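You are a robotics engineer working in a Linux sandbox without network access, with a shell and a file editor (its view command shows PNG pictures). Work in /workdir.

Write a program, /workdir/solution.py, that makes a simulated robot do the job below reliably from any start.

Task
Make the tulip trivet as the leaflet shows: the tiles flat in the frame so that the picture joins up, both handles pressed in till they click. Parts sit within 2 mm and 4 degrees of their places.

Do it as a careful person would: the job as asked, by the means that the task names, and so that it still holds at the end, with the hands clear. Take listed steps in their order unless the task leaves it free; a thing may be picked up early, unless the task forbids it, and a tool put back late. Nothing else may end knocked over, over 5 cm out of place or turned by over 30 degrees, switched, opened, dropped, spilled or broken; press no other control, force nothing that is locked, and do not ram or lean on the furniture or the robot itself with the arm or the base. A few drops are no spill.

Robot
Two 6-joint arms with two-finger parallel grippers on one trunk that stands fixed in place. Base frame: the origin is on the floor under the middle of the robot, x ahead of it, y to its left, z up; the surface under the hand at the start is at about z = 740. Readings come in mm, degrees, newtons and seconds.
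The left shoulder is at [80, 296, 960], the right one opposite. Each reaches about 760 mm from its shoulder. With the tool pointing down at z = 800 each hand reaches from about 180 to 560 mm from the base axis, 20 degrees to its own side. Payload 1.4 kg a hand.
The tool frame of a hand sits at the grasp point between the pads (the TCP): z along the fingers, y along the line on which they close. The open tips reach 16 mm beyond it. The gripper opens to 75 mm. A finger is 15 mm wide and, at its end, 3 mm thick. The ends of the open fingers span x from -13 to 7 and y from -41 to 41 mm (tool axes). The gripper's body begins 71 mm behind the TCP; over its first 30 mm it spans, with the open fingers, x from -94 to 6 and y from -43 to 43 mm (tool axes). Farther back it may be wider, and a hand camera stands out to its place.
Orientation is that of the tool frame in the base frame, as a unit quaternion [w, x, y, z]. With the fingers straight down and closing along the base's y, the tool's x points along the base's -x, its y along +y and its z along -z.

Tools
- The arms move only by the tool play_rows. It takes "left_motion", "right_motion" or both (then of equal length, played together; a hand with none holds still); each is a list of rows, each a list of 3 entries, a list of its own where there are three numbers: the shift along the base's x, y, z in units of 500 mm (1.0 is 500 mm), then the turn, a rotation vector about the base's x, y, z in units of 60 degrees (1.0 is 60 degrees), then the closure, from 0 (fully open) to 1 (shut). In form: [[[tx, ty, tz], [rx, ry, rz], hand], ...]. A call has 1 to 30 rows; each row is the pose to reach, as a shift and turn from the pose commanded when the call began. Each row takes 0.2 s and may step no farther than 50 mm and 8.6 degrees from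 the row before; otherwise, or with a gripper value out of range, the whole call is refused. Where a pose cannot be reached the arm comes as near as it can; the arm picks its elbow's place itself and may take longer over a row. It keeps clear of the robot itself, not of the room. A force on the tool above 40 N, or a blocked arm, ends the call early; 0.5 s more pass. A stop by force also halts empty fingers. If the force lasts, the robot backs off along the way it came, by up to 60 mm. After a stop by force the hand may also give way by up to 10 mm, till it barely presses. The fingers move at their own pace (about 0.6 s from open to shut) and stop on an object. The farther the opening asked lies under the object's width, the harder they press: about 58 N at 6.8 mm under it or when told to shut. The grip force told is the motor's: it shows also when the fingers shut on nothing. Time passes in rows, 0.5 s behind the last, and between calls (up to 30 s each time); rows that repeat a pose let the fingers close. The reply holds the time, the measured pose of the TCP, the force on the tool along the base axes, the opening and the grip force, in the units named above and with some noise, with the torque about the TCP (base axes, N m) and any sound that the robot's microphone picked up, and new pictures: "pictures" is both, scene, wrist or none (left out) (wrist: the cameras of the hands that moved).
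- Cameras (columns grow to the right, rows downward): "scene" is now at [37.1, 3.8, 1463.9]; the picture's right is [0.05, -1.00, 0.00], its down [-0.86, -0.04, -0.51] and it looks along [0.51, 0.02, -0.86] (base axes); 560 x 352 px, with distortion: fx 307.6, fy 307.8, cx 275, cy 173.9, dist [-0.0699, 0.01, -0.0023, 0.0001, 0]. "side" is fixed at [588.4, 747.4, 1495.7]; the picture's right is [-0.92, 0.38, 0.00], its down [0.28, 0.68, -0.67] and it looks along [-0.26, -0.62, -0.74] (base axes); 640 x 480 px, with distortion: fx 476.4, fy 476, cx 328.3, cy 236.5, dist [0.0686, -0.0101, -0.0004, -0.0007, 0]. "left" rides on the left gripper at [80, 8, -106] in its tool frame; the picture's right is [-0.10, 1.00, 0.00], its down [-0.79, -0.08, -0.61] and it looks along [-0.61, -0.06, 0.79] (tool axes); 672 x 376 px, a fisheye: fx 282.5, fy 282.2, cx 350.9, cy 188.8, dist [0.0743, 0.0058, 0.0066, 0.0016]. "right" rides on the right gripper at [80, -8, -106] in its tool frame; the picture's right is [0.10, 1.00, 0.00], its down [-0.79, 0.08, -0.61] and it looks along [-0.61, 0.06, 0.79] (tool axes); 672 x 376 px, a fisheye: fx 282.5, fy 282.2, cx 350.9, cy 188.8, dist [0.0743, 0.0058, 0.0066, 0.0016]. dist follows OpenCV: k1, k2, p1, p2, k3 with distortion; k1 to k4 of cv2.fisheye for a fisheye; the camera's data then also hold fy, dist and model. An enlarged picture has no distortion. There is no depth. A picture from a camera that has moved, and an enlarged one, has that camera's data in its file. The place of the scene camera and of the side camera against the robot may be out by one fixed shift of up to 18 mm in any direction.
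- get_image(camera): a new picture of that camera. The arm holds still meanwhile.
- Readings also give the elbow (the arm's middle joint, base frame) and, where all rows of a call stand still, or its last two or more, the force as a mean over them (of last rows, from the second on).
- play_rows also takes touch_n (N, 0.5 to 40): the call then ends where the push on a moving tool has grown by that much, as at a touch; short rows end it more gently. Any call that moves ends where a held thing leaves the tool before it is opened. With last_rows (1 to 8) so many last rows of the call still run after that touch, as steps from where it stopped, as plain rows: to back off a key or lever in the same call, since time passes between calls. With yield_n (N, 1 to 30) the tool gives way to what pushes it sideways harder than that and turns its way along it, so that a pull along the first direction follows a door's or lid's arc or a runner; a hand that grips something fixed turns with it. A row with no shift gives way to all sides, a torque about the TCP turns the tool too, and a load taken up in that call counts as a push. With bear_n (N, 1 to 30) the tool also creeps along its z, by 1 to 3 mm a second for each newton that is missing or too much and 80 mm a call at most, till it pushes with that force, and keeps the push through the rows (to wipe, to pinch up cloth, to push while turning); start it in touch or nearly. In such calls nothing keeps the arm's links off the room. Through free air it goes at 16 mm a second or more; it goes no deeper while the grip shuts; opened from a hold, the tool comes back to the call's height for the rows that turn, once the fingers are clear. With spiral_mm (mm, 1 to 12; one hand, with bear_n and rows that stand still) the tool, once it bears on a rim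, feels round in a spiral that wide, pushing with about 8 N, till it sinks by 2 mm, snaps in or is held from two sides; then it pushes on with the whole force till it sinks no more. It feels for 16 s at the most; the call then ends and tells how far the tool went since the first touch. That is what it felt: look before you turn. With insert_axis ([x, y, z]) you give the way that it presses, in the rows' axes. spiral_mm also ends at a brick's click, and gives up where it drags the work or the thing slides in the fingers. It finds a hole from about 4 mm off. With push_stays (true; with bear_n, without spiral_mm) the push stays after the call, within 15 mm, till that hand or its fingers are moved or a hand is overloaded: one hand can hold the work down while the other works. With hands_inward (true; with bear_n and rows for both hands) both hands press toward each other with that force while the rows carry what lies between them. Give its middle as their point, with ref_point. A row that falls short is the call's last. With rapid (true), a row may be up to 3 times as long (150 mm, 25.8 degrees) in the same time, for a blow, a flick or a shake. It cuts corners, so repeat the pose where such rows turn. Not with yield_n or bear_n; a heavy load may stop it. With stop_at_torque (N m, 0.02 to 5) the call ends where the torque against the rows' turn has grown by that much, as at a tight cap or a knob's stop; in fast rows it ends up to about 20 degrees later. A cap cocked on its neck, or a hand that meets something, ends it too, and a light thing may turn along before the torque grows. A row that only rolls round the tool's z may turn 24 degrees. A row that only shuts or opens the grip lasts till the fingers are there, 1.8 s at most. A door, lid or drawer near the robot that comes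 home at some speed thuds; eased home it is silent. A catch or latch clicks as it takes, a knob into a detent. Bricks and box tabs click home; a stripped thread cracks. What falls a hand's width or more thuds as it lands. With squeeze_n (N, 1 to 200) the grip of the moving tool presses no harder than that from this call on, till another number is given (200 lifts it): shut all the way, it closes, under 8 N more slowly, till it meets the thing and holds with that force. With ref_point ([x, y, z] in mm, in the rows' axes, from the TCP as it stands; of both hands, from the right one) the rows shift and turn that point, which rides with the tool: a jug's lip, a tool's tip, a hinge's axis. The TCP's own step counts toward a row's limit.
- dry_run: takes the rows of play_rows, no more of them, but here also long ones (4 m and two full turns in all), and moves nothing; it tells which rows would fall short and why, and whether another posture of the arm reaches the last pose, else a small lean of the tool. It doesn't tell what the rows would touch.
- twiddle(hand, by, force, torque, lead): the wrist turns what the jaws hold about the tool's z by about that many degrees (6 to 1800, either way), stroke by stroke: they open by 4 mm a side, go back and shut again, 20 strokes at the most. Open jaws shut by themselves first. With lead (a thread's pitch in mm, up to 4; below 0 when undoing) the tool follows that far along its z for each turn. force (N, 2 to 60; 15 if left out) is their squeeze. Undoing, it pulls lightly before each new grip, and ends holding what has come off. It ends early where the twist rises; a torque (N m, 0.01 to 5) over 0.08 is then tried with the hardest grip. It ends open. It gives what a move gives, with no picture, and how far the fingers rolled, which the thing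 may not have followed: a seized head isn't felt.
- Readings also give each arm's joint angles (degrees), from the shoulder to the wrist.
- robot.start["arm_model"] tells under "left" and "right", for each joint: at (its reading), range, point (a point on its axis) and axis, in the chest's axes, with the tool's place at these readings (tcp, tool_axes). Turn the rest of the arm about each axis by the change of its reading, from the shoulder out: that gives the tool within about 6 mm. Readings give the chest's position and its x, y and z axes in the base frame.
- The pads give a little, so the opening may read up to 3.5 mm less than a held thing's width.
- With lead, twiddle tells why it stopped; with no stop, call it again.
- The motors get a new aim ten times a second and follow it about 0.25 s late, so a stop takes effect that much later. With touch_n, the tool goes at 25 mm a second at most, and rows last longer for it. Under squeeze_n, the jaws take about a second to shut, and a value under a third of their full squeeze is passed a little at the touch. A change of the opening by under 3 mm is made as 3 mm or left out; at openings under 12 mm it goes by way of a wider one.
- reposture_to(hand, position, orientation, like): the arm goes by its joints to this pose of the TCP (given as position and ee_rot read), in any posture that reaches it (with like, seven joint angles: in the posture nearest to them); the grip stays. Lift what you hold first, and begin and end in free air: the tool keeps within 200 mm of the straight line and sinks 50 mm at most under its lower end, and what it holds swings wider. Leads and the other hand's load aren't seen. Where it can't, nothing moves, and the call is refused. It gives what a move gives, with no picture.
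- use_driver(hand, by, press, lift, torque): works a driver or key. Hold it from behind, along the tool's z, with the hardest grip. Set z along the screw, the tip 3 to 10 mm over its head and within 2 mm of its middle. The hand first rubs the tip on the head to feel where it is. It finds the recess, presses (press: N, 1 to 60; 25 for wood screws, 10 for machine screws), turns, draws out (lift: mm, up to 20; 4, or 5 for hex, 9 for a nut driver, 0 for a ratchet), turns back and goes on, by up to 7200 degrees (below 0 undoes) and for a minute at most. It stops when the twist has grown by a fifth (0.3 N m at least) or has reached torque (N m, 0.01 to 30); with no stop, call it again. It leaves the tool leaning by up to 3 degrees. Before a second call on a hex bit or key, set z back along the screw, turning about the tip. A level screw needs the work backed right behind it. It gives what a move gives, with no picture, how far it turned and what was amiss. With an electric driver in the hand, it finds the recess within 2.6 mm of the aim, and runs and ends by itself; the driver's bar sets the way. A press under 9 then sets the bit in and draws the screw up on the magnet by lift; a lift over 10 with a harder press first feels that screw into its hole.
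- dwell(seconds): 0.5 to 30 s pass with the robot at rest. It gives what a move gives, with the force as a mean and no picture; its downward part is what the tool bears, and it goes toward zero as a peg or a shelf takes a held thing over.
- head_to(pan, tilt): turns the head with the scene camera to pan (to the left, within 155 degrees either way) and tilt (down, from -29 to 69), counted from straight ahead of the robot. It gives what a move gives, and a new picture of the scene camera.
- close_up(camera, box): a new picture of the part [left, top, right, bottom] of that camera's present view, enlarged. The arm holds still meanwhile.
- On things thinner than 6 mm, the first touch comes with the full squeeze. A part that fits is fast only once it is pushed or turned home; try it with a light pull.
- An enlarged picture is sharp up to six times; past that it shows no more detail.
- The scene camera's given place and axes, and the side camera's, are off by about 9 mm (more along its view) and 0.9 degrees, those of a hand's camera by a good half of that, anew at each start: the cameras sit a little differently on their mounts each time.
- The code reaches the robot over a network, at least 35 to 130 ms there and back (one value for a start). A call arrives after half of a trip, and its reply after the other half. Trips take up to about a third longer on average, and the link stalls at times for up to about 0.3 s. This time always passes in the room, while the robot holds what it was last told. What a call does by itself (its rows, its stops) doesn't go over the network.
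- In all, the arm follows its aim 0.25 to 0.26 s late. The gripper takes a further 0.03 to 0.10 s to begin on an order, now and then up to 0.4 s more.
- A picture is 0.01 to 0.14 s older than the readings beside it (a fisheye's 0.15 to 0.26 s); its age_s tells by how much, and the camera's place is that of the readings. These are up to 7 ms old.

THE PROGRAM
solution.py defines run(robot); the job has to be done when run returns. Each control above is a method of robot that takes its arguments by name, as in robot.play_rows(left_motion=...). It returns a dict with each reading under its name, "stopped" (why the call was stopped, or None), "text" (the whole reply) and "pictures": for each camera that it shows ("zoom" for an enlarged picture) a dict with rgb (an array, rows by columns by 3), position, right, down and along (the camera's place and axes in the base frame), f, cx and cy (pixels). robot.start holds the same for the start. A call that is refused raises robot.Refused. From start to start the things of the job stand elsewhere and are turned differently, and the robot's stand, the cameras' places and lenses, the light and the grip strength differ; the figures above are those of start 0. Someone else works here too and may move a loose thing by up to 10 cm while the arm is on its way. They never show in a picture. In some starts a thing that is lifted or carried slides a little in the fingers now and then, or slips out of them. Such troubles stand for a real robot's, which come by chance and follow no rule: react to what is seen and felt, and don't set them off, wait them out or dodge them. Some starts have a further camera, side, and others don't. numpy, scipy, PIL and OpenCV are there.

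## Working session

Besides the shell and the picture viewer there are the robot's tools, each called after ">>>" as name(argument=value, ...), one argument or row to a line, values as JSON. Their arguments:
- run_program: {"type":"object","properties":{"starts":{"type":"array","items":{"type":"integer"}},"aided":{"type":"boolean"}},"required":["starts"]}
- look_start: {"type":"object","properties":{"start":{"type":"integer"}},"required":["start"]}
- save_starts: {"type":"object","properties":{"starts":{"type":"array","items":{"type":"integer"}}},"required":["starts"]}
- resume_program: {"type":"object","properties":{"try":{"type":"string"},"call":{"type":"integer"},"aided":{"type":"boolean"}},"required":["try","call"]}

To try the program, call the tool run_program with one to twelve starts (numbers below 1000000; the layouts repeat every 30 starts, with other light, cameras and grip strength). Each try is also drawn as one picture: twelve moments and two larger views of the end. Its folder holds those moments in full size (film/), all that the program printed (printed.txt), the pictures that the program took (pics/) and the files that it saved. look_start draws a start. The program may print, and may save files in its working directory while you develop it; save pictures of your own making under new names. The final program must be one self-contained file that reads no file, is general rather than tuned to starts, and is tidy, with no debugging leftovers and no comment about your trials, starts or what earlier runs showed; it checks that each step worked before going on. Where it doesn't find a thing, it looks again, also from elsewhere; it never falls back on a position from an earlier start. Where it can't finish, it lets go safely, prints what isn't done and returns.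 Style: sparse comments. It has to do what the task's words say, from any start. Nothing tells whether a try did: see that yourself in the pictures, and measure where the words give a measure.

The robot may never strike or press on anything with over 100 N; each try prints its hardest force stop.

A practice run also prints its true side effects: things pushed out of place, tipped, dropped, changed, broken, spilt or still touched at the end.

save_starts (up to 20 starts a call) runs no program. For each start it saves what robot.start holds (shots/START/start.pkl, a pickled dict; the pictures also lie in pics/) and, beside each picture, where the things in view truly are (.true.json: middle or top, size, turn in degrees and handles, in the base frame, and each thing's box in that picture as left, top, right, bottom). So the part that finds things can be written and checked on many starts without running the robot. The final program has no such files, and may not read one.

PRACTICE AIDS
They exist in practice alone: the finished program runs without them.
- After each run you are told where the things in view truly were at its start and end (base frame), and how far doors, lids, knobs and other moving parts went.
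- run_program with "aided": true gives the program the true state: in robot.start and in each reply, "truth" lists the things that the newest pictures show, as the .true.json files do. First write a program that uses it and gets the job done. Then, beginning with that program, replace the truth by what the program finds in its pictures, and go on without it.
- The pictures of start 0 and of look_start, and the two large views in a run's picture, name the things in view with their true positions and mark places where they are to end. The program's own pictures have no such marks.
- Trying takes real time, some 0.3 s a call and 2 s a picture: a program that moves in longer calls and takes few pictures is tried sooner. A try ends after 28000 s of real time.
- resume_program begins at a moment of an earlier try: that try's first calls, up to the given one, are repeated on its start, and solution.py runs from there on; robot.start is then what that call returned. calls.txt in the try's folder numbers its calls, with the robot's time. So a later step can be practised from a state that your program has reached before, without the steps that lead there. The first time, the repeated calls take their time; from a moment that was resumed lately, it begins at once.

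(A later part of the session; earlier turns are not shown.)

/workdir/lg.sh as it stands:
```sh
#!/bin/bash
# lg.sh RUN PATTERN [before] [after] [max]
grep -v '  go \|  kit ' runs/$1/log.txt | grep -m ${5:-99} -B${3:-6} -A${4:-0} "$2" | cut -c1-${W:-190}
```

>>> run_program(
  starts=[33,40,42,43,44,45,46,47,48,49,34,38],
  aided=true,
)

```text
start 33: the program ran to its end; ended at 824 s after 371 calls; force stops 0; side effects: none; picture: runs/029_start33/film.png
truly, at the start (base frame, mm): yellow tulip tile middle [572.0, -411.0, 758.0], turned 16.0 degrees; red tulip tile middle [365.0, 114.0, 754.0], turned -102.0 degrees; purple tulip tile middle [585.0, 194.0, 756.0], turned -124.0 degrees; two-leaf tile middle [553.0, -503.0, 755.0], turned -128.0 degrees; stem tile middle [585.0, -297.0, 756.0], turned 101.0 degrees; one-leaf tile middle [523.0, 85.0, 758.0], turned 0.0 degrees; brass handle middle [419.0, 258.0, 753.0], turned 88.0 degrees; brass handle middle [440.0, -470.0, 758.0], turned -175.0 degrees; trivet frame middle [478.0, -120.0, 760.0], turned -90.0 degrees; kit board middle [478.0, -120.0, 752.0], turned -90.0 degrees
truly, at the end (base frame, mm): yellow tulip tile middle [506.0, -62.0, 767.0], turned -90.0 degrees; red tulip tile middle [507.0, -119.0, 767.0], turned -90.0 degrees; purple tulip tile middle [507.0, -178.0, 767.0], turned -89.0 degrees; two-leaf tile middle [449.0, -62.0, 767.0], turned -90.0 degrees; stem tile middle [449.0, -120.0, 767.0], turned -90.0 degrees; one-leaf tile middle [449.0, -178.0, 767.0], turned -90.0 degrees; brass handle middle [478.0, -231.0, 779.0], turned 90.0 degrees; brass handle middle [478.0, -9.0, 779.0], turned -89.0 degrees
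  247 stopped in row 7 (left hand): the arm was blocked; the commanded pose is now the measured  None
Setback: stopped in row 7 (left hand): the arm was blocked; the commanded pose is now the measured one
  272 stopped in row 7 (right hand): the arm was blocked; the commanded pose is now the measured None
Setback: stopped in row 7 (right hand): the arm was blocked; the commanded pose is now the measured one
The trivet is made.
End: calls 371 real 803 cpu 56

start 40: the program ran to its end; ended at 679 s after 301 calls; force stops 0; side effects: none; picture: runs/029_start40/film.png
truly, at the start (base frame, mm): yellow tulip tile middle [619.0, -298.0, 758.0], turned -169.0 degrees; red tulip tile middle [425.0, 234.0, 757.0], turned 15.0 degrees; purple tulip tile middle [424.0, 406.0, 756.0], turned 154.0 degrees; two-leaf tile middle [432.0, -182.0, 758.0], turned -27.0 degrees; stem tile middle [624.0, -162.0, 758.0], turned -151.0 degrees; one-leaf tile middle [566.0, 217.0, 758.0], turned 21.0 degrees; brass handle middle [548.0, 359.0, 759.0], turned 54.0 degrees; brass handle middle [512.0, -331.0, 755.0], turned -154.0 degrees; trivet frame middle [528.0, 30.0, 760.0], turned -90.0 degrees; kit board middle [528.0, 30.0, 752.0], turned -90.0 degrees
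truly, at the end (base frame, mm): yellow tulip tile middle [558.0, 88.0, 767.0], turned -90.0 degrees; red tulip tile middle [557.0, 30.0, 767.0], turned -90.0 degrees; purple tulip tile middle [557.0, -28.0, 767.0], turned -90.0 degrees; two-leaf tile middle [500.0, 88.0, 767.0], turned -90.0 degrees; stem tile middle [500.0, 30.0, 767.0], turned -90.0 degrees; one-leaf tile middle [500.0, -29.0, 767.0], turned -90.0 degrees; brass handle middle [528.0, -81.0, 779.0], turned 90.0 degrees; brass handle middle [528.0, 141.0, 779.0], turned -90.0 degrees
  292 stopped in row 8 (right hand): the arm was blocked; the commanded pose is now the measured snap
Setback: stopped in row 8 (right hand): the arm was blocked; the commanded pose is now the measured one
The trivet is made.
End: calls 301 real 668 cpu 51

start 42: the program ran to its end; ended at 689 s after 301 calls; force stops 0; side effects: none; picture: runs/029_start42/film.png
truly, at the start (base frame, mm): yellow tulip tile middle [480.0, -403.0, 754.0], turned 158.0 degrees; red tulip tile middle [434.0, 232.0, 758.0], turned -123.0 degrees; purple tulip tile middle [479.0, 363.0, 755.0], turned 58.0 degrees; two-leaf tile middle [379.0, -257.0, 758.0], turned 78.0 degrees; stem tile middle [523.0, -230.0, 758.0], turned 180.0 degrees; one-leaf tile middle [543.0, 171.0, 758.0], turned -162.0 degrees; brass handle middle [589.0, 339.0, 753.0], turned 36.0 degrees; brass handle middle [580.0, -393.0, 749.0], turned -27.0 degrees
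truly, at the end (base frame, mm): yellow tulip tile middle [507.0, 38.0, 767.0], turned -90.0 degrees; red tulip tile middle [507.0, -20.0, 767.0], turned -90.0 degrees; purple tulip tile middle [507.0, -78.0, 767.0], turned -90.0 degrees; two-leaf tile middle [449.0, 38.0, 767.0], turned -90.0 degrees; stem tile middle [449.0, -20.0, 767.0], turned -90.0 degrees; one-leaf tile middle [448.0, -78.0, 767.0], turned -90.0 degrees; brass handle middle [478.0, -131.0, 779.0], turned 90.0 degrees; brass handle middle [478.0, 91.0, 779.0], turned -90.0 degrees
The trivet is made.
End: calls 301 real 657 cpu 45

start 43: the program ran to its end; ended at 882 s after 378 calls; force stops 0; side effects: none; picture: runs/029_start43/film.png
truly, at the start (base frame, mm): yellow tulip tile middle [565.0, -269.0, 758.0], turned -49.0 degrees; red tulip tile middle [447.0, 264.0, 758.0], turned 149.0 degrees; purple tulip tile middle [617.0, 358.0, 758.0], turned 55.0 degrees; two-leaf tile middle [433.0, -196.0, 758.0], turned -122.0 degrees; stem tile middle [579.0, -149.0, 758.0], turned 90.0 degrees; one-leaf tile middle [573.0, 235.0, 758.0], turned 0.0 degrees; brass handle middle [534.0, 410.0, 753.0], turned 97.0 degrees; brass handle middle [460.0, -342.0, 754.0], turned -71.0 degrees
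truly, at the end (base frame, mm): yellow tulip tile middle [557.0, 88.0, 767.0], turned -90.0 degrees; red tulip tile middle [556.0, 29.0, 767.0], turned -90.0 degrees; purple tulip tile middle [557.0, -28.0, 767.0], turned -91.0 degrees; two-leaf tile middle [499.0, 88.0, 767.0], turned -90.0 degrees; stem tile middle [498.0, 30.0, 767.0], turned -90.0 degrees; one-leaf tile middle [498.0, -29.0, 767.0], turned -90.0 degrees; brass handle middle [527.0, -81.0, 779.0], turned 90.0 degrees; brass handle middle [528.0, 141.0, 779.0], turned -90.0 degrees
  105 stopped in row 18 (right hand): the held thing left the tool; the commanded pose is now th None
Setback: the purple tulip slipped out
Setback: the fingers missed the second handle
The trivet is made.
End: calls 378 real 796 cpu 58

start 44: the program ran to its end; ended at 646 s after 293 calls; force stops 0; side effects: none; picture: runs/029_start44/film.png
truly, at the start (base frame, mm): yellow tulip tile middle [594.0, -428.0, 754.0], turned 60.0 degrees; red tulip tile middle [369.0, 132.0, 755.0], turned 176.0 degrees; purple tulip tile middle [385.0, 239.0, 758.0], turned -45.0 degrees; two-leaf tile middle [390.0, -364.0, 758.0], turned -178.0 degrees; stem tile middle [523.0, -330.0, 758.0], turned 180.0 degrees; one-leaf tile middle [523.0, 85.0, 758.0], turned 0.0 degrees; brass handle middle [559.0, 187.0, 758.0], turned 86.0 degrees; brass handle middle [419.0, -459.0, 759.0], turned 87.0 degrees; trivet frame middle [478.0, -120.0, 760.0], turned -90.0 degrees; kit board middle [478.0, -120.0, 752.0], turned -90.0 degrees
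truly, at the end (base frame, mm): yellow tulip tile middle [506.0, -62.0, 767.0], turned -90.0 degrees; red tulip tile middle [507.0, -120.0, 767.0], turned -90.0 degrees; purple tulip tile middle [507.0, -178.0, 767.0], turned -89.0 degrees; two-leaf tile middle [449.0, -62.0, 767.0], turned -90.0 degrees; stem tile middle [449.0, -120.0, 767.0], turned -90.0 degrees; one-leaf tile middle [448.0, -179.0, 767.0], turned -90.0 degrees; brass handle middle [478.0, -231.0, 779.0], turned 90.0 degrees; brass handle middle [478.0, -9.0, 779.0], turned -90.0 degrees
The trivet is made.
End: calls 293 real 644 cpu 43

start 45: the program ran to its end; ended at 729 s after 316 calls; force stops 0; side effects: none; picture: runs/029_start45/film.png
truly, at the start (base frame, mm): yellow tulip tile middle [529.0, -242.0, 758.0], turned 127.0 degrees; red tulip tile middle [443.0, 319.0, 758.0], turned 33.0 degrees; purple tulip tile middle [534.0, 375.0, 758.0], turned -180.0 degrees; two-leaf tile middle [401.0, -107.0, 758.0], turned 87.0 degrees; stem tile middle [573.0, -148.0, 758.0], turned 178.0 degrees; one-leaf tile middle [564.0, 298.0, 758.0], turned 173.0 degrees; brass handle middle [516.0, 445.0, 759.0], turned -121.0 degrees; brass handle middle [498.0, -76.0, 759.0], turned -99.0 degrees
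truly, at the end (base frame, mm): yellow tulip tile middle [508.0, 137.0, 767.0], turned -90.0 degrees; red tulip tile middle [509.0, 79.0, 767.0], turned -90.0 degrees; purple tulip tile middle [508.0, 21.0, 767.0], turned -90.0 degrees; two-leaf tile middle [450.0, 137.0, 767.0], turned -90.0 degrees; stem tile middle [450.0, 80.0, 767.0], turned -90.0 degrees; one-leaf tile middle [449.0, 21.0, 767.0], turned -90.0 degrees; brass handle middle [479.0, -32.0, 779.0], turned 90.0 degrees; brass handle middle [479.0, 190.0, 779.0], turned -90.0 degrees
The trivet is made.
End: calls 316 real 692 cpu 48

start 46: the program ran to its end; ended at 761 s after 335 calls; force stops 0; side effects: none; picture: runs/029_start46/film.png
truly, at the start (base frame, mm): yellow tulip tile middle [506.0, -347.0, 758.0], turned -44.0 degrees; red tulip tile middle [412.0, 208.0, 758.0], turned -2.0 degrees; purple tulip tile middle [545.0, 349.0, 758.0], turned 151.0 degrees; two-leaf tile middle [433.0, -230.0, 758.0], turned -90.0 degrees; stem tile middle [537.0, -208.0, 758.0], turned -55.0 degrees; one-leaf tile middle [568.0, 196.0, 758.0], turned -72.0 degrees; brass handle middle [443.0, 346.0, 755.0], turned 132.0 degrees; brass handle middle [373.0, -338.0, 753.0], turned 165.0 degrees; trivet frame middle [478.0, -20.0, 760.0], turned -90.0 degrees; kit board middle [478.0, -20.0, 752.0], turned -90.0 degrees
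truly, at the end (base frame, mm): yellow tulip tile middle [507.0, 39.0, 767.0], turned -90.0 degrees; red tulip tile middle [507.0, -18.0, 767.0], turned -90.0 degrees; purple tulip tile middle [508.0, -77.0, 767.0], turned -90.0 degrees; two-leaf tile middle [449.0, 39.0, 767.0], turned -90.0 degrees; stem tile middle [449.0, -19.0, 767.0], turned -90.0 degrees; one-leaf tile middle [449.0, -77.0, 767.0], turned -90.0 degrees; brass handle middle [478.0, -130.0, 779.0], turned 90.0 degrees; brass handle middle [478.0, 92.0, 779.0], turned -89.0 degrees
  298 stopped in row 7 (left hand): the arm was blocked; the commanded pose is now the measured  None
Setback: stopped in row 7 (left hand): the arm was blocked; the commanded pose is now the measured one
  328 stopped in row 6 (left hand): the arm was blocked; the commanded pose is now the measured  snap
Setback: stopped in row 6 (left hand): the arm was blocked; the commanded pose is now the measured one
The trivet is made.
End: calls 335 real 729 cpu 50

start 47: the program ran to its end; ended at 640 s after 281 calls; force stops 0; side effects: none; picture: runs/029_start47/film.png
truly, at the start (base frame, mm): yellow tulip tile middle [385.0, -375.0, 758.0], turned -134.0 degrees; red tulip tile middle [387.0, 236.0, 758.0], turned -93.0 degrees; purple tulip tile middle [518.0, 265.0, 758.0], turned -38.0 degrees; two-leaf tile middle [518.0, -401.0, 755.0], turned -112.0 degrees; stem tile middle [547.0, -237.0, 758.0], turned -68.0 degrees; one-leaf tile middle [566.0, 166.0, 758.0], turned -151.0 degrees; brass handle middle [448.0, 340.0, 759.0], turned 90.0 degrees; brass handle middle [481.0, -238.0, 759.0], turned -14.0 degrees; trivet frame middle [478.0, -20.0, 760.0], turned -90.0 degrees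; kit board middle [478.0, -20.0, 752.0], turned -90.0 degrees
truly, at the end (base frame, mm): yellow tulip tile middle [507.0, 39.0, 767.0], turned -89.0 degrees; red tulip tile middle [507.0, -19.0, 767.0], turned -91.0 degrees; purple tulip tile middle [506.0, -78.0, 767.0], turned -90.0 degrees; two-leaf tile middle [448.0, 39.0, 767.0], turned -90.0 degrees; stem tile middle [449.0, -19.0, 767.0], turned -90.0 degrees; one-leaf tile middle [449.0, -77.0, 767.0], turned -90.0 degrees; brass handle middle [478.0, -130.0, 779.0], turned 90.0 degrees; brass handle middle [478.0, 92.0, 779.0], turned -90.0 degrees
The trivet is made.
End: calls 281 real 624 cpu 44

start 48: the program ran to its end; ended at 991 s after 420 calls; force stops 0; side effects: none; picture: runs/029_start48/film.png
truly, at the start (base frame, mm): yellow tulip tile middle [516.0, -397.0, 756.0], turned -113.0 degrees; red tulip tile middle [385.0, 193.0, 758.0], turned 113.0 degrees; purple tulip tile middle [593.0, 331.0, 753.0], turned -82.0 degrees; two-leaf tile middle [387.0, -208.0, 758.0], turned 99.0 degrees; stem tile middle [523.0, -230.0, 758.0], turned -180.0 degrees; one-leaf tile middle [517.0, 196.0, 758.0], turned -79.0 degrees; brass handle middle [492.0, 343.0, 758.0], turned -138.0 degrees; brass handle middle [489.0, -306.0, 759.0], turned 5.0 degrees
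truly, at the end (base frame, mm): yellow tulip tile middle [507.0, 39.0, 767.0], turned -90.0 degrees; red tulip tile middle [507.0, -20.0, 767.0], turned -90.0 degrees; purple tulip tile middle [507.0, -78.0, 767.0], turned -90.0 degrees; two-leaf tile middle [449.0, 38.0, 767.0], turned -90.0 degrees; stem tile middle [449.0, -19.0, 767.0], turned -90.0 degrees; one-leaf tile middle [449.0, -78.0, 767.0], turned -90.0 degrees; brass handle middle [478.0, -131.0, 779.0], turned 90.0 degrees; brass handle middle [478.0, 91.0, 779.0], turned -90.0 degrees
  73 stopped in row 8 (right hand): the held thing left the tool; the commanded pose is now the None
Setback: the yellow tulip slipped out
  109 stopped in row 6 (left hand): the held thing left the tool; the commanded pose is now the  None
Setback: the yellow tulip slipped out
  128 stopped in row 8 (left hand): the held thing left the tool; the commanded pose is now the  None
Setback: the yellow tulip slipped out
  271 stopped in row 13 (right hand): the held thing left the tool; the commanded pose is now th None
Setback: the first handle slipped out
The trivet is made.
End: calls 420 real 910 cpu 89

start 49: the program ran to its end; ended at 797 s after 363 calls; force stops 0; side effects: none; picture: runs/029_start49/film.png
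truly, at the start (base frame, mm): yellow tulip tile middle [570.0, -315.0, 758.0], turned 175.0 degrees; red tulip tile middle [406.0, 268.0, 758.0], turned -62.0 degrees; purple tulip tile middle [557.0, 392.0, 758.0], turned -121.0 degrees; two-leaf tile middle [403.0, -225.0, 758.0], turned -137.0 degrees; stem tile middle [548.0, -183.0, 758.0], turned 159.0 degrees; one-leaf tile middle [524.0, 247.0, 758.0], turned -82.0 degrees; brass handle middle [382.0, 365.0, 755.0], turned -143.0 degrees; brass handle middle [366.0, -111.0, 753.0], turned -170.0 degrees; trivet frame middle [478.0, 30.0, 760.0], turned -90.0 degrees; kit board middle [478.0, 30.0, 752.0], turned -90.0 degrees
truly, at the end (base frame, mm): yellow tulip tile middle [508.0, 89.0, 767.0], turned -90.0 degrees; red tulip tile middle [509.0, 30.0, 767.0], turned -90.0 degrees; purple tulip tile middle [508.0, -29.0, 767.0], turned -90.0 degrees; two-leaf tile middle [450.0, 88.0, 767.0], turned -90.0 degrees; stem tile middle [450.0, 30.0, 767.0], turned -90.0 degrees; one-leaf tile middle [450.0, -29.0, 767.0], turned -90.0 degrees; brass handle middle [479.0, 141.0, 779.0], turned 90.0 degrees; brass handle middle [479.0, -81.0, 779.0], turned 90.0 degrees
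  65 stopped in row 13 (left hand): the held thing left the tool; the commanded pose is now the None
Setback: the yellow tulip slipped out
Setback: the fingers missed the first handle
The trivet is made.
End: calls 363 real 769 cpu 67

start 34: the program ran to its end; ended at 806 s after 354 calls; force stops 0; side effects: none; picture: runs/029_start34/film.png
truly, at the start (base frame, mm): yellow tulip tile middle [547.0, -307.0, 758.0], turned -34.0 degrees; red tulip tile middle [399.0, 227.0, 758.0], turned 107.0 degrees; purple tulip tile middle [362.0, 329.0, 754.0], turned 119.0 degrees; two-leaf tile middle [592.0, -400.0, 753.0], turned -155.0 degrees; stem tile middle [523.0, -230.0, 758.0], turned 180.0 degrees; one-leaf tile middle [557.0, 166.0, 758.0], turned 133.0 degrees; brass handle middle [495.0, 355.0, 754.0], turned 76.0 degrees; brass handle middle [415.0, -270.0, 759.0], turned 10.0 degrees
truly, at the end (base frame, mm): yellow tulip tile middle [507.0, 38.0, 767.0], turned -90.0 degrees; red tulip tile middle [507.0, -20.0, 767.0], turned -89.0 degrees; purple tulip tile middle [507.0, -78.0, 767.0], turned -90.0 degrees; two-leaf tile middle [448.0, 39.0, 767.0], turned -90.0 degrees; stem tile middle [449.0, -20.0, 767.0], turned -90.0 degrees; one-leaf tile middle [449.0, -78.0, 767.0], turned -89.0 degrees; brass handle middle [478.0, -131.0, 779.0], turned 90.0 degrees; brass handle middle [478.0, 91.0, 779.0], turned -90.0 degrees
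Setback: the first handle is not where it was
  198 stopped in row 1 (right hand): the held thing left the tool; the commanded pose is now the None
Setback: the first handle slipped out
  267 stopped in row 7 (left hand): the arm was blocked; the commanded pose is now the measured  None
Setback: stopped in row 7 (left hand): the arm was blocked; the commanded pose is now the measured one
The trivet is made.
End: calls 354 real 768 cpu 58

start 38: the program ran to its end; ended at 708 s after 313 calls; force stops 0; side effects: none; picture: runs/029_start38/film.png
truly, at the start (base frame, mm): yellow tulip tile middle [554.0, -395.0, 756.0], turned 3.0 degrees; red tulip tile middle [362.0, 156.0, 753.0], turned -80.0 degrees; purple tulip tile middle [499.0, 344.0, 758.0], turned -95.0 degrees; two-leaf tile middle [403.0, -217.0, 758.0], turned -24.0 degrees; stem tile middle [519.0, -197.0, 758.0], turned 33.0 degrees; one-leaf tile middle [577.0, 155.0, 758.0], turned 19.0 degrees; brass handle middle [410.0, 239.0, 759.0], turned 85.0 degrees; brass handle middle [466.0, -321.0, 759.0], turned -19.0 degrees; trivet frame middle [478.0, -20.0, 760.0], turned -90.0 degrees; kit board middle [478.0, -20.0, 752.0], turned -90.0 degrees
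truly, at the end (base frame, mm): yellow tulip tile middle [507.0, 38.0, 767.0], turned -90.0 degrees; red tulip tile middle [506.0, -19.0, 767.0], turned -90.0 degrees; purple tulip tile middle [506.0, -78.0, 767.0], turned -90.0 degrees; two-leaf tile middle [448.0, 38.0, 767.0], turned -90.0 degrees; stem tile middle [449.0, -20.0, 767.0], turned -89.0 degrees; one-leaf tile middle [448.0, -78.0, 767.0], turned -90.0 degrees; brass handle middle [478.0, -131.0, 779.0], turned 90.0 degrees; brass handle middle [477.0, 91.0, 779.0], turned -89.0 degrees
The trivet is made.
End: calls 313 real 682 cpu 41
```

```bash
cd /workdir; cat mk.sh; wc -l src/*.py; cat src/job.py
```

```text
#!/bin/bash
# mk.sh [extra parts]: development build; mk.sh final: the tidy one
cd /workdir; P="base picture view edges kit tile gripper handle motion site plan rig job"
if [ "$1" = final ]; then for f in $P; do cat src/$f.py; done | grep -v '#DBG' > solution.py
else for f in $P "$@" dbg; do cat src/$f.py; done > solution.py; fi
python3 -m py_compile solution.py
   142 src/base.py
    35 src/dbg.py
    27 src/e1.py
     2 src/e10.py
    14 src/e11.py
    15 src/e12.py
    12 src/e13.py
    34 src/e2.py
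    38 src/e3.py
    17 src/e4.py
    30 src/e5.py
    16 src/e6.py
    31 src/e7.py
    22 src/e8.py
    18 src/e9.py
   100 src/edges.py
    33 src/explore_lib.py
    79 src/gripper.py
   191 src/handle.py
   468 src/job.py
   140 src/kit.py
   225 src/motion.py
    83 src/motion_old.py
    80 src/picture.py
   283 src/plan.py
   259 src/rig.py
   106 src/site.py
   169 src/tile.py
    71 src/view.py
    37 src/x_lib.py
  2777 total


# ---------------------------------------------------------------- the job

ORDER = [TILES[k] for k in (1, 0, 2, 4, 3, 5)] + list(HANDLES)
TILE_SQUEEZE, TUBE_SQUEEZE, NUDGE_SQUEEZE, NUDGE_OPENING = 25, 200, 8, 40.0
RUB_FORCE, RUB_FRICTION, PRESS_FORCES = 5.0, 0.45, (14, 18, 22, 26, 30, 34, 46)
SETBACKS = 30
SETBACKS = 12  #DBG


def seated(name, T):
    return near(seat_of(name), T, 3.0, 2.4) and tilt_of(T) < 2.8


def holes_under(T):
    """The seat whose holes hold the pins of a handle with this pose, or None."""
    seats = (seat @ turn for seat in HANDLE_SEATS for turn in (np.eye(4), FLIP))
    return next((seat for seat in seats if near(seat, T, 6.0, 4.5) and tilt_of(T) < 12), None)


class Job(Rig):

    def __init__(self, robot):
        super().__init__(robot)
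        self.seen = set()

    def gather(self, views, found):
        """Adds the parts that are still missing and that these views show."""
        for name in self.done - set(found):
            T = self.parts[name]
            if name in HANDLES or fit_tile(best_view(views, T[:3, 3]), name, T, sure=(1.0, 1.0))[1] > 0.62:
                found[name] = T
        new = find_tiles(views, [name for name in TILES if name not in found])
        missing = [name for name in HANDLES if name not in found]
        if missing:
            new.update(zip(missing, find_handles(views, found | new, len(missing))))
        for name, T in new.items():
            found[name] = resting(name, T, views[0].T[:3, 3], *relief(found, name, 0))

    def views_round(self):
        """Views of the table: from the head at several angles, then from the hands."""
        for pan, tilt in ((0, 58), (14, 52), (-14, 52), (0, 66)):
            views, base = self.head_views(pan, tilt)
            log('  base', base is not None and gap(self.arms[0].base, base))  #DBG
            if views and not (LEAFLET in self.parts and near(self.arms[0].base, base, 8.0, 8.0)):
                self.parts[LEAFLET] = find_leaflet(views[0])
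                for arm in self.arms:
                    arm.base, arm.calibrated = base, False
            if views:
                yield views
        for arm, side in zip(self.arms, (1, -1)) if LEAFLET in self.parts else ():
            self.calibrate(arm)
            for x, y, yaw in ((300, 60, -30), (450, 130, -20), (450, 380, 20), (330, 430, 40)):
                self.travel(arm, arm.base @ pose(rz(side * yaw) @ ry(-25) @ DOWN, [x, side * y, BOARD_HEIGHT + 170]))
                yield [self.look(arm)]
            self.park(arm)

    def survey(self):
        self.park(*self.arms)
        found, self.seen = {}, set()
        for views in self.views_round():
            self.gather(views, found)
            if all(name in found for name in ORDER):
                break
        self.done = {name for name in self.done if found.get(name) is self.parts[name]}
        self.parts = found | {name: T for name, T in self.parts.items() if name == LEAFLET}
        log('survey', {n[:6]: (T[:3, 3].round().tolist(), round(tilt_of(T))) for n, T in found.items() if n not in self.done})  #DBG
        if LEAFLET not in self.parts:
            raise Setback('the kit is not in sight')

    def spot_tile(self, view, name, T, radius):
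        M, alike = fit_tile(view, name, T)
        if alike < 0.85:
            starts = [nudged(T, np.append([0, 0, 0], tip * view.T[:3, 0])) for tip in (10, -10, 25, -25)]
            starts.append(match_tile(view, [name], T, np.clip(radius, 12, 30), range(-16, 17, 8), LEVEL)[2])
            M, alike = max([(M, alike)] + [fit_tile(view, name, S) for S in starts], key=lambda fit: fit[1])
        if alike < 0.7 and radius:
            S = identify_tile(view, [name], T[:3, 3], radius)[2]
            if S is not None:
                M, alike = max((M, alike), fit_tile(view, name, S), key=lambda fit: fit[1])
        keep('tile', view, name=name, T=T, M=M, share=alike)  #DBG
        log('  spot', name, alike, gap(T, M))  #DBG
        return M if alike > (0.45 if near(T, M, 4.0, 4.0) else 0.62) else None

    def zoom(self, arm, view, T):
        uv = view.project(HANDLE_SKIN, T)
        box = np.clip([*uv.min(0) - 22, *uv.max(0) + 22], 0, [view.w, view.h] * 2)
        return self.hand_view(arm, box) if min(box[2:] - box[:2]) > 30 else view

    def spot_handle(self, views, name, T, radius):
        """views: {arm: view}; the first one finds the handle, and all of them, enlarged, fix its pose."""
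        view = next(iter(views.values()))
        M, share, _ = fit_handle([view], T)
        if radius and not edge_on(view, T):
            M, share, _ = best_handle(view, look_alikes(view, T) + [M])
        if share < 0.65:
            steps = T[:3, :2].T * [[1], [0.6]] if edge_on(view, T) else view.T[:3, :2].T
            M, share, _ = best_handle(view, [M] + [shifted(T, d) for d in 5 * ring(6)[:, :2] @ steps])
        for reach in (20, radius):
            if share < 0.65 and 20 <= reach <= radius:
                share, M = max((share, M), identify_handle(view, middle_of(name, T), reach), key=lambda f: f[0])
        views = [self.zoom(arm, view, M) for arm, view in views.items()]
        M, share, _ = max((fit_handle(views[:1], start) for start in (M, T)), key=lambda fit: fit[1] * fit[2])
        if share < 0.82 and not edge_on(views[0], M):
            M, share, _ = best_handle(views[0], look_alikes(views[0], M))
        if len(views) > 1:
            M = fit_handle(views, M, (2.5, 1.5, 1.0, 0.7))[0]
        for view in views:  #DBG
            keep('handle', view, name=name, T=T, M=M, share=share)  #DBG
        log('  spot', len(views), name, share, edge_on(views[0], M), gap(T, M))  #DBG
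        twins = [middle_of(n, self.parts[n]) for n in HANDLES if n != name and n in self.parts]
        return M if share > 0.55 and all(np.linalg.norm(middle_of(name, M) - p) > 15 for p in twins) else None

    def sight(self, arm, name, radius=0, also=None):
        """Looks from one hand or both and notes where a part is; it is sought so far round where it should be."""
        views = {a: self.look(a) for a in (arm, also) if a}
        self.seen.add(name)
        holders = [a for a in self.arms if a.load == name]
        T = holders[0].pose @ holders[0].hold if holders else self.parts[name]
        if name in TILES and not shows_face(inv(T) @ views[arm].T, 0.33):
            return T
        T = self.spot_tile(views[arm], name, T, radius) if name in TILES else self.spot_handle(views, name, T, radius)
        if T is None:
            raise Setback('the %s is not where it was' % name)
        if name in TILES and arm.sees_kit and not holders and seated(name, T):
            self.done.add(name)
            T = seat_of(name)
        self.parts[name] = T
        for holder in holders:
            holder.hold = inv(holder.pose) @ T
        return T

    def free_seats(self):
        return [S for S in HANDLE_SEATS if not any(near(S, pose(None, self.parts[n][:3, 3]), 20, 20) for n in self.done)]

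    def plan(self, name, aside=False):
        if name in TILES:
            return plan_tile(name, self.parts, self.arms, aside)
        return plan_handle(name, self.parts, self.arms, self.free_seats(), aside)

    def close_in(self, name, planner):
        """Brings a hand down round a part, or onto it; gives the plan that was followed."""
        plan, moved = None, np.inf
        for attempt in range(6):
            plan = planner() if attempt < 2 or moved > 3 else plan
            if plan is None or name in self.done:
                return None
            log('plan', name, plan.arm.hand, plan.cost, plan.opening, 'lean', 180 - tilt_of(self.parts[name] @ plan.grip), apply(plan.grip, PAD), plan.rest is not None)  #DBG
            arm, goal = plan.arm, self.parts[name] @ plan.grip
            above = shifted(goal, STAND_OFF * way_out(goal))
            if moved < 15 and rows_between(arm.pose, above) < 1.7 and abs(arm.opening - plan.opening) < 10:
                break
            if attempt == 5:
                raise Setback('the %s does not hold still' % name)
            self.park(self.other(arm))
            arm.closure = 1 - plan.opening / 75
            self.travel(arm, above)
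            moved = np.linalg.norm(np.concatenate(gap(self.parts[name], self.sight(arm, name, 110))) * [1, 1, 1, 0.6, 0.6, 0.6])
        arm.closure = 1 - plan.opening / 75
        self.follow(arm, line(arm.pose, above, 0.5) + line(above, arm.before(goal), 0.5), goal)
        return plan

    def pick(self, name, aside=False):
        """Takes a part up; gives the plan that was followed, or None where no grip reaches it."""
        plan = self.close_in(name, lambda: self.plan(name, aside))
        if plan is None:
            return None
        arm, (upward, turned) = plan.arm, (1.1, 3) if name in TILES else (2.0, 6)
        for attempt in range(4):
            goal = self.sight(arm, name) @ plan.grip
            if name in self.done:
                return self.lift(arm, 30)
            shift, turn = gap(goal, arm.pose)
            log('  at grip', shift, turn)  #DBG
            if max(np.linalg.norm(shift[:2]) - 2.0, abs(shift[2]) - upward) < 0.3 * attempt and np.linalg.norm(turn) < turned:
                break
            if attempt == 3 or np.linalg.norm(shift[:2]) > 10 or abs(shift[2]) > 20:
                raise Setback('the fingers do not get round the %s' % name)
            self.reach(arm, goal, (1.5, upward), 3)
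        self.take(arm, name)
        return plan

    def take(self, arm, name):
        self.grip(arm, 0, squeeze_n=TILE_SQUEEZE if name in TILES else TUBE_SQUEEZE)
        log('  gripped', arm.opening, self.reply[arm.hand + '_grip_force'])  #DBG
        if not fills(name, arm.opening):
            raise Setback('the fingers missed the %s' % name)
        arm.load, arm.hold = name, inv(arm.pose) @ self.parts[name]

    def let_go(self, arm, opening):
        arm.load = None
        self.grip(arm, opening)
        self.lift(arm, 30)

    def put_down(self, arm, rest):
        name = arm.load
        grip = inv(arm.hold)
        self.travel(arm, shifted(rest, 12 * UP) @ grip)
        try:
            self.sight(arm, name)
        except Setback:
            pass
        self.reach(arm, set_down(name, rest @ grip @ arm.hold, inv(arm.hold), 0) @ inv(arm.hold))
        rest = self.parts[name]
        self.let_go(arm, 64 if name in TILES else TUBE_OPENING)
        self.parts[name] = pose(rz(yaw_of(rest)), [*rest[:2, 3], TABLE + TILE_THICK]) if name in TILES else lying(rest)

    def seat_tile(self, arm):
        name = arm.load
        hover, maps = hover_of(name), relief(self.parts, name, 0)
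        self.travel(arm, shifted(hover, 5 * UP) @ inv(arm.hold))
        self.sight(arm, name)
        for attempt in range(6):
            goal = hover @ inv(arm.hold)
            if arm.strain(goal, 1.0) == np.inf or clearance(maps[0], goal, gripper_skin(TILE_LET_GO)) < -2.0:
                raise Setback('the %s has shifted in the fingers' % name)
            self.reach(arm, goal, (0.55, 1.6), 8)
            T = self.sight(arm, name)
            log('  at hover', gap(hover, T), arm.q)  #DBG
            if arm.sees_kit and near(hover, T, 0.9 + 0.15 * attempt, 2.6):
                break
        if not (arm.sees_kit and near(hover, T, 4.0, 6.0)):
            raise Setback('the %s does not come over its pocket' % name)
        self.let_go(arm, TILE_LET_GO)
        self.parts[name] = seat_of(name)
        self.sight(arm, name, 30)
        log('seat' if name in self.done else 'SEAT', name, arm.hand, attempt, gap(hover, T)[0], '->', gap(seat_of(name), self.parts[name]), name in self.done)  #DBG

    def drag(self, name, way):
        """Draws a tile by so much, with the fingertips bearing on its face; tells whether they could get at it."""
        plan = self.close_in(name, lambda: plan_rub(self.parts[name], way, self.arms, relief(self.parts, name, *SPREADS)))
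        if plan is None:
            return False
        arm, start, ahead = plan.arm, plan.arm.pose, unit(way)
        for force in (-RUB_FORCE * UP, RUB_FRICTION * RUB_FORCE * ahead):
            self.play({arm: line(arm.command, arm.bearing(arm.command, force), 0.15)})
        for _ in range(5):
            left = way - gap(start @ pose(None, PAD), arm.pose @ pose(None, PAD))[0] * [1, 1, 0]
            log('  drag', left, arm.force)  #DBG
            if left @ ahead < 1.0:
                break
            self.play({arm: line(arm.command, shifted(arm.command, left @ arm.base[:3, :3]), 0.2)})
        was = self.parts[name]  #DBG
        self.parts[name] = shifted(self.parts[name], way - left)
        self.play({arm: line(arm.command, arm.read, 0.4)})
        self.lift(arm, 35)
        self.sight(arm, name, 40)
        log('DRAG', name, way, gap(was, self.parts[name]), name in self.done)  #DBG
        return True

    def nudge(self, name):
        """Pushes a tile that has caught on a rim into its pocket; tells whether the fingers could get at it."""
        plan = self.close_in(name, lambda: plan_nudge(name, self.parts, self.arms))
        if plan is None:
            return False
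        arm = plan.arm
        was = self.parts[name]  #DBG
        self.look(arm)
        self.reach(arm, plan.rest, (1.0, 1.0), 5)
        self.grip(arm, NUDGE_OPENING, squeeze_n=NUDGE_SQUEEZE)
        log('  nudged', arm.opening, gap(plan.rest, arm.pose))  #DBG
        self.let_go(arm, plan.opening)
        self.sight(arm, name, 30)
        log('NUDGE', name, gap(seat_of(name), was), '->', gap(seat_of(name), self.parts[name]), name in self.done)  #DBG
        return True

    def peek(self, name):
        peek = plan_peek(middle_of(name, self.parts[name]), self.arms, relief(self.parts, None, 10))
        if peek is None:
            raise Setback('the %s is out of reach' % name)
        self.park(self.other(peek[0]))
        self.travel(*peek)
        self.sight(peek[0], name, 110)

    def make_room(self, name):
        """For a part that no grip reaches: draws it to where one does, or takes a neighbour away."""
        log('Room for', name, self.parts[name][:3, 3])  #DBG
        way = plan_drag(name, self.parts, self.arms) if name in TILES else None
        if way is not None and self.drag(name, way):
            return
        middle = middle_of(name, self.parts[name])
        away = {n: np.linalg.norm(middle_of(n, self.parts[n]) - middle) for n in ORDER if n != name and n in self.parts.keys() - self.done}
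        for other in sorted(away, key=away.get):
            plan = away[other] < 130 and self.pick(other, aside=True)
            if plan:
                return self.put_down(plan.arm, plan.rest)
        raise Setback('no grip reaches the %s' % name)

    def hand_over(self, giver, meeting, grip):
        name, taker = giver.load, self.other(giver)
        self.travel(giver, meeting @ inv(giver.hold))
        goal = self.sight(giver, name) @ grip
        taker.closure = 1 - TUBE_OPENING / 75
        far, close = backed(goal, 70), backed(goal, 32)
        self.follow(taker, self.route(taker, far) + line(far, taker.before(close), 0.4), close)
        trim = np.zeros(3)
        for attempt in range(7):
            goal = self.sight(taker, name) @ grip
            shift, turn = gap(goal @ pose(None, PAD), taker.pose @ pose(None, PAD))
            shift = shift @ goal[:3, :3]
            log('  at meeting', shift, turn, grippers_apart((giver.pose, 8), (taker.pose, taker.opening)))  #DBG
            if np.abs(shift).max() < 1.6 + 0.4 * attempt and np.linalg.norm(turn) < 4:
                break
            goal = backed(goal, 20) if shift[2] < -15 and np.abs(shift[:2]).max() > 4 else goal
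            self.glide(taker, shifted(goal, trim))
            trim = np.clip(trim + 0.5 * gap(taker.pose, goal)[0], -5, 5)
        else:
            raise Setback('the hands do not meet')
        self.take(taker, name)
        giver.load = None
        self.grip(giver, TUBE_LET_GO)
        self.glide(giver, backed(giver.pose, 50))
        self.sight(giver, name)
        self.sight(taker, name)
        self.park(giver)
        return taker

    def seat_handle(self, arm):
        name, seats = arm.load, self.free_seats()
        if holes_under(self.parts[name]) is not None:
            return self.press(arm, holes_under(self.parts[name]))
        self.lift(arm, 22)
        self.sight(arm, name, 10)
        maps = relief(self.parts, name, *SPREADS)
        if best_seat(arm, inv(arm.hold), seats, maps)[0] == np.inf:
            cost, meeting, grip = plan_meeting(arm, inv(arm.hold), self.other(arm), bar_takes(self.other(arm), seats, maps), maps, 5.0)
            if meeting is None:
                raise Setback('the %s cannot be handed over as it is held' % name)
            arm = self.hand_over(arm, meeting, grip)
        cost, seat = best_seat(arm, inv(arm.hold), seats, maps)
        if cost == np.inf:
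            raise Setback('the %s cannot be set in as it is held' % name)
        self.travel(arm, shifted(seat, 21 * UP) @ inv(arm.hold))
        self.look(arm)
        watcher = self.watch(self.other(arm), seat)
        for _ in range(3):
            if self.insert(arm, seat, watcher):
                in_middle = abs(apply(inv(arm.hold), PAD)[0]) < 9
                return self.press(arm, seat, PRESS_FORCES if in_middle else PRESS_FORCES[:3])
            self.glide(arm, shifted(seat, 18 * UP) @ inv(arm.hold), 0.2)
        raise Setback('the pins do not find their holes')

    def watch(self, arm, seat):
        goal = plan_watch(arm, seat, self.other(arm), relief(self.parts, None, 10))
        if goal is None:
            raise Setback('the %s hand cannot look on' % arm.hand)
        arm.closure = 0.0
        self.travel(arm, goal)
        return arm

    def insert(self, arm, seat, watcher):
        """Lines the pins up over their holes, seen from both hands, and works them in; tells whether they went."""
        name, hover = arm.load, shifted(seat, 14 * UP)
        for attempt in range(6):
            T = self.sight(watcher, name, also=arm)
            log('  at hover', gap(hover, T), arm.q)  #DBG
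            if attempt and all(near(hover @ pin, T @ pin, 1.2 + 0.25 * attempt, 2.5) for pin in map(pose, [None] * 2, PIN_TIPS)):
                break
            self.reach(arm, hover @ inv(arm.hold), (0.8, 2.0), 6)
        if not (arm.sees_kit or watcher.sees_kit):
            raise Setback('the frame is not where it was')
        self.glide(arm, shifted(seat, 2 * UP) @ inv(arm.hold), 0.1)
        self.play({arm: line(arm.command, arm.bearing(arm.read, -8 * UP), 0.15)})
        T = self.sight(watcher, name, also=arm)
        log('  inserted', gap(seat, T))  #DBG
        return holes_under(T) is not None

    def press(self, arm, seat, forces=PRESS_FORCES):
        """Pushes harder and harder till the click is heard, and lets go."""
        name, easy, self.heard = arm.load, arm.read, ''
        try:
            for force in forces:
                self.play({arm: line(arm.command, arm.bearing(arm.read, -force * UP), 0.2 if force < 40 else 1.0)})
                log('  press', force, gap(seat, arm.pose @ arm.hold), arm.force, self.heard)  #DBG
                if 'snap' in self.heard or 'click' in self.heard:
                    break
        finally:
            if 'snap' in self.heard or 'click' in self.heard:
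                self.done.add(name)
            log('PRESS', name, arm.hand, force, arm.force, self.heard, apply(inv(arm.hold), PAD))  #DBG
            arm.load, self.parts[name] = None, seat
        self.play({arm: line(arm.command, easy, 0.4)})
        self.let_go(arm, TUBE_OPENING)
        self.park(self.other(arm))

    def place(self, name, may_nudge):
        if may_nudge and name in TILES and self.nudge(name) or name in self.done:
            return
        plan = self.pick(name)
        if name in self.done:
            return
        if plan is None and name not in self.seen:
            self.peek(name)
        elif plan is None:
            self.make_room(name)
        elif plan.rest is not None:
            self.put_down(plan.arm, plan.rest)
        elif name in TILES:
            self.seat_tile(plan.arm)
        else:
            self.seat_handle(plan.arm)

    def recover(self):
        """Draws empty hands away, and lays what is held on the table."""
        for arm in self.arms:
            if arm.load in HANDLES and holes_under(self.parts[arm.load]) is not None:
                arm.load = None
        for arm in self.arms:
            if not arm.load and not arm.parked:
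                self.grip(arm, min(arm.opening + 9, 75))
                self.glide(arm, backed(arm.pose, 45))
        self.park(*(arm for arm in self.arms if not arm.load))
        for arm in self.arms:
            if arm.load:
                self.lift(arm, 15)
                name, maps = arm.load, relief(self.parts, arm.load, *SPREADS)
                R = np.eye(3) if name in TILES else self.parts[name][:3, :3]
                rests = [(0.0, T @ pose(R, -R @ middle_of(name, np.eye(4)))) for T in free_rests(arm, maps)]
                rest = plan_rest(name, [Plan(0.0, arm, inv(arm.hold), 0, None)], rests, maps, arm.opening + 10).rest
                if rest is None:
                    self.glide(arm, shifted(arm.pose, (2 - clearance(maps[2], self.parts[name], skin_of(name))) * UP))
                    self.let_go(arm, min(arm.opening + 9, 75))
                else:
                    self.put_down(arm, rest)

    def work(self):
        """Looks round and places what is not done yet; tells whether all was done already."""
        self.survey()
        todo = [name for name in ORDER if name not in self.done]
        for arm in self.arms:
            self.calibrate(arm)
        for name in todo:
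            if name not in self.parts:
                raise Setback('the %s is not in sight' % name)
            for attempt in range(8):
                if name not in self.done:
                    self.place(name, attempt % 4 < 3)
            if name not in self.done:
                raise Setback('the %s does not go in' % name)
        return not todo

    def run(self):
        troubled = False
        for _ in range(SETBACKS):
            try:
                if troubled:
                    self.recover()
                troubled = False
                if self.work():
                    return print('The trivet is made.')
            except (Setback, self.robot.Refused, np.linalg.LinAlgError) as trouble:
                print('Setback:', trouble)
                log('setback:', trouble)  #DBG
                dump(self)  #DBG
                troubled = True
                for arm in self.arms:
                    arm.mishaps += [] if arm.parked else [arm.q]
        try:
            self.recover()
            self.park(*self.arms)
        except (Setback, self.robot.Refused) as trouble:
            print('Setback:', trouble)
        print('Not done:', ', '.join(name for name in ORDER if name not in self.done))


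def run(robot):
    Job(robot).run()
```

```bash
cd /workdir; ./lg.sh 029_start33 'setback: stopped' 14 6; echo ------; ./lg.sh 029_start46 'setback: stopped' 14 6
```

```text
218 119   spot 1 first handle 0.89 False [-1.11 -4.6 -0.31] [2.30 0.16 0.73]
220 121   spot 1 first handle 0.97 True [0.88 1.57 -1.21] [-1.76 0.37 -1.78]
231 126   spot 2 first handle 0.98 False [2.64 -0.29 -2.27] [0.37 -0.69 -0.24]
231 126   at hover [0.76 0.68 2.84] [0.52 -0.04 -0.68] [-40.4 44.4 79.6 30.8 18.6 38.1]
236 130   spot 2 first handle 0.99 False [-0.17 0.15 -0.52] [-0.22 -0.21 0.19]
236 130   at hover [-0.08 -0.05 0.12] [-0.15 0.20 0.07] [-40.3 44.5 79.8 30.6 18.3 38.8]
242 134   spot 2 first handle 0.97 False [0.18 -0.49 0.07] [0.41 -0.68 0.07]
242 134   inserted [-0.30 -0.29 1.32] [0.43 -0.29 -0.18]
243 134   press 14 [-2.05 0.33 -1.15] [0.56 0.29 -0.27] [1.00 -0.90 13.9] 
244 134   press 18 [-2.77 1.26 -2.45] [0.70 0.40 -0.35] [0.40 -0.90 17.7] 
245 134   press 22 [-5.5 2.14 -5.3] [0.94 0.86 -0.42] [1.40 -0.90 21.8] 
246 134   press 26 [-6.4 2.90 -7.7] [1.19 1.11 -0.47] [0.90 -0.90 24.2] 
247 134   reply play_rows stopped in row 7 (left hand): the arm was blocked; the commanded pose is now the measured one
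247 134 PRESS first handle left 30 [-1.40 1.40 7.3]  [4.2 -0.57 4.5]
247 134 setback: stopped in row 7 (left hand): the arm was blocked; the commanded pose is now the measured one
256 134   base [0.44 1.53 0.00] [0.00 0.00 -0.20]
256 134 survey {'first ': ([1.0, 110.0, 41.0], 0), 'second': ([-60.0, 389.0, -7.0], 125)}
256 134 plan first handle right 1.36 24.00 lean 20.00 [-1.10 -0.00 -1.07] False
260 136   spot 1 first handle 0.82 True [0.58 1.12 -0.00] [0.55 -0.00 0.26]
260 136 plan first handle right 0.42 24.00 lean 20.00 [-1.10 -0.01 -1.07] False
263 138   spot 1 first handle 0.89 True [-0.53 -0.02 0.00] [-0.79 -0.00 0.05]
263 138   at grip [-1.21 -0.74 -2.77] [0.47 0.01 0.18]
266 140   spot 1 first handle 0.89 True [0.25 -0.00 0.00] [-0.70 0.00 -0.38]
266 140   at grip [0.34 0.24 1.33] [0.86 -0.01 0.52]
267 140   gripped 6.40 54.40
268 140   press 14 [-0.86 -1.45 -4.8] [-1.15 0.69 -0.28] [-1.10 -1.80 12.3] 
269 140   press 18 [-1.40 -1.29 -6.5] [-1.29 0.94 -0.18] [-1.10 -0.30 16.5] 
270 140   press 22 [-3.0 -1.54 -8.7] [-1.41 1.28 -0.09] [-0.70 -0.80 21.6] 
271 140   press 26 [-4.4 -1.45 -10.9] [-1.76 1.74 -0.02] [0.10 1.80 25.8] 
272 140   reply play_rows stopped in row 7 (right hand): the arm was blocked; the commanded pose is now the measured one
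272 140 PRESS first handle right 30 [-1.20 -1.00 6.2]  [-0.87 0.35 -0.08]
272 140 setback: stopped in row 7 (right hand): the arm was blocked; the commanded pose is now the measured one
280 140   base [0.49 1.78 0.00] [0.00 0.00 -0.21]
280 140 survey {'first ': ([-0.0, 110.0, 41.0], 114), 'second': ([-59.0, 390.0, -9.0], 125)}
280 140 plan first handle left 7.21 24.00 lean 20.00 [31.4 -0.00 -13.2] False
284 142   spot 1 first handle 0.86 True [1.24 1.02 -0.08] [-149.0 0.83 -97.6]
284 142 plan first handle left 1.13 24.00 lean 20.00 [-1.10 -0.02 -1.07] False
287 144   spot 1 first handle 0.85 True [0.43 -0.32 -0.01] [-0.06 -0.01 0.30]
------
270 151   spot 1 second handle 0.96 True [-2.43 -1.28 2.39] [-0.91 -0.19 0.25]
280 156   spot 2 second handle 0.96 False [0.69 -0.36 -1.08] [0.33 -0.34 -0.60]
280 156   at hover [0.83 0.31 5.8] [0.15 -0.35 -0.71] [-27.2 41.6 81.0 40.7 6.2 26.1]
286 160   spot 2 second handle 0.99 False [-0.10 -0.23 0.05] [-0.04 -0.15 -0.28]
286 160   at hover [-0.31 -0.47 0.43] [-0.12 -0.12 -0.18] [-27.2 42.0 81.6 40.0 6.0 27.0]
292 164   spot 2 second handle 0.96 False [-0.27 -2.60 0.53] [4.1 -0.69 -1.36]
292 164   inserted [-0.40 -2.72 1.71] [4.0 -0.65 -1.43]
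293 164   press 14 [-1.33 -2.59 -0.04] [4.1 -0.43 -1.54] [1.10 -0.70 12.2] 
294 164   press 18 [-2.47 -2.55 -1.20] [4.3 -0.19 -1.65] [-0.40 -0.10 16.2] 
295 164   press 22 [-3.9 -2.32 -2.72] [4.4 0.26 -1.65] [-1.70 0.00 20.9] 
296 164   press 26 [-6.2 -1.66 -5.3] [4.6 0.83 -1.76] [-1.60 0.00 24.1] 
297 164   press 30 [-8.1 -1.20 -9.9] [4.8 1.40 -1.75] [1.60 -0.40 28.7] 
298 164   reply play_rows stopped in row 7 (left hand): the arm was blocked; the commanded pose is now the measured one
298 164 PRESS second handle left 34 [-0.50 0.50 8.0]  [2.18 -2.94 -0.15]
298 164 setback: stopped in row 7 (left hand): the arm was blocked; the commanded pose is now the measured one
307 164   base [-0.07 -1.94 0.00] [0.00 0.00 0.13]
307 164 survey {'second': ([1.0, 111.0, 41.0], 113)}
307 164 plan second handle left 12.00 24.00 lean 20.00 [31.4 0.11 -13.3] True
312 166   spot 1 second handle 0.80 True [1.17 0.35 -2.73] [139.3 0.11 95.7]
312 166 plan second handle left 1.50 24.00 lean 20.00 [-1.15 0.01 -1.11] False
315 168   spot 1 second handle 0.86 True [-0.19 -0.91 -0.01] [1.60 -0.00 0.28]
315 168 plan second handle left 1.50 24.00 lean 20.08 [-1.15 0.01 -1.11] False
318 170   spot 1 second handle 0.79 True [1.72 0.20 0.09] [-0.23 -0.02 0.75]
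318 170   at grip [-2.38 1.25 -2.92] [0.60 0.51 -0.46]
321 172   spot 1 second handle 0.87 True [-0.26 0.18 -0.01] [0.09 0.00 -0.07]
321 172   at grip [1.15 -0.47 0.69] [-0.02 -0.11 0.04]
322 172   gripped 6.40 53.50
323 172   press 14 [0.70 -0.28 -7.0] [1.20 -2.17 0.88] [-0.50 0.50 12.6] 
324 172   press 18 [-0.66 -0.46 -8.2] [1.22 -1.81 0.77] [1.00 -1.70 17.3] 
325 172   press 22 [-1.57 -0.88 -9.5] [1.12 -1.70 0.65] [-1.80 0.80 21.2] 
326 172   press 26 [-4.1 -0.20 -12.0] [1.37 -1.13 0.57] [-0.20 1.70 25.5] 
327 172   press 30 [-5.9 0.54 -17.2] [1.62 -0.55 0.50] [2.50 -2.10 27.5] 
328 172   reply play_rows heard: snap stopped in row 6 (left hand): the arm was blocked; the commanded pose is now the measured one
328 172 PRESS second handle left 34 [-0.90 0.30 7.2] snap [0.41 -0.70 -0.93]
328 172 setback: stopped in row 6 (left hand): the arm was blocked; the commanded pose is now the measured one
335 172   base [-0.05 -1.91 0.00] [0.00 0.00 0.12]
335 172 survey {}
335 172 End: calls 335 real 729 cpu 50
```

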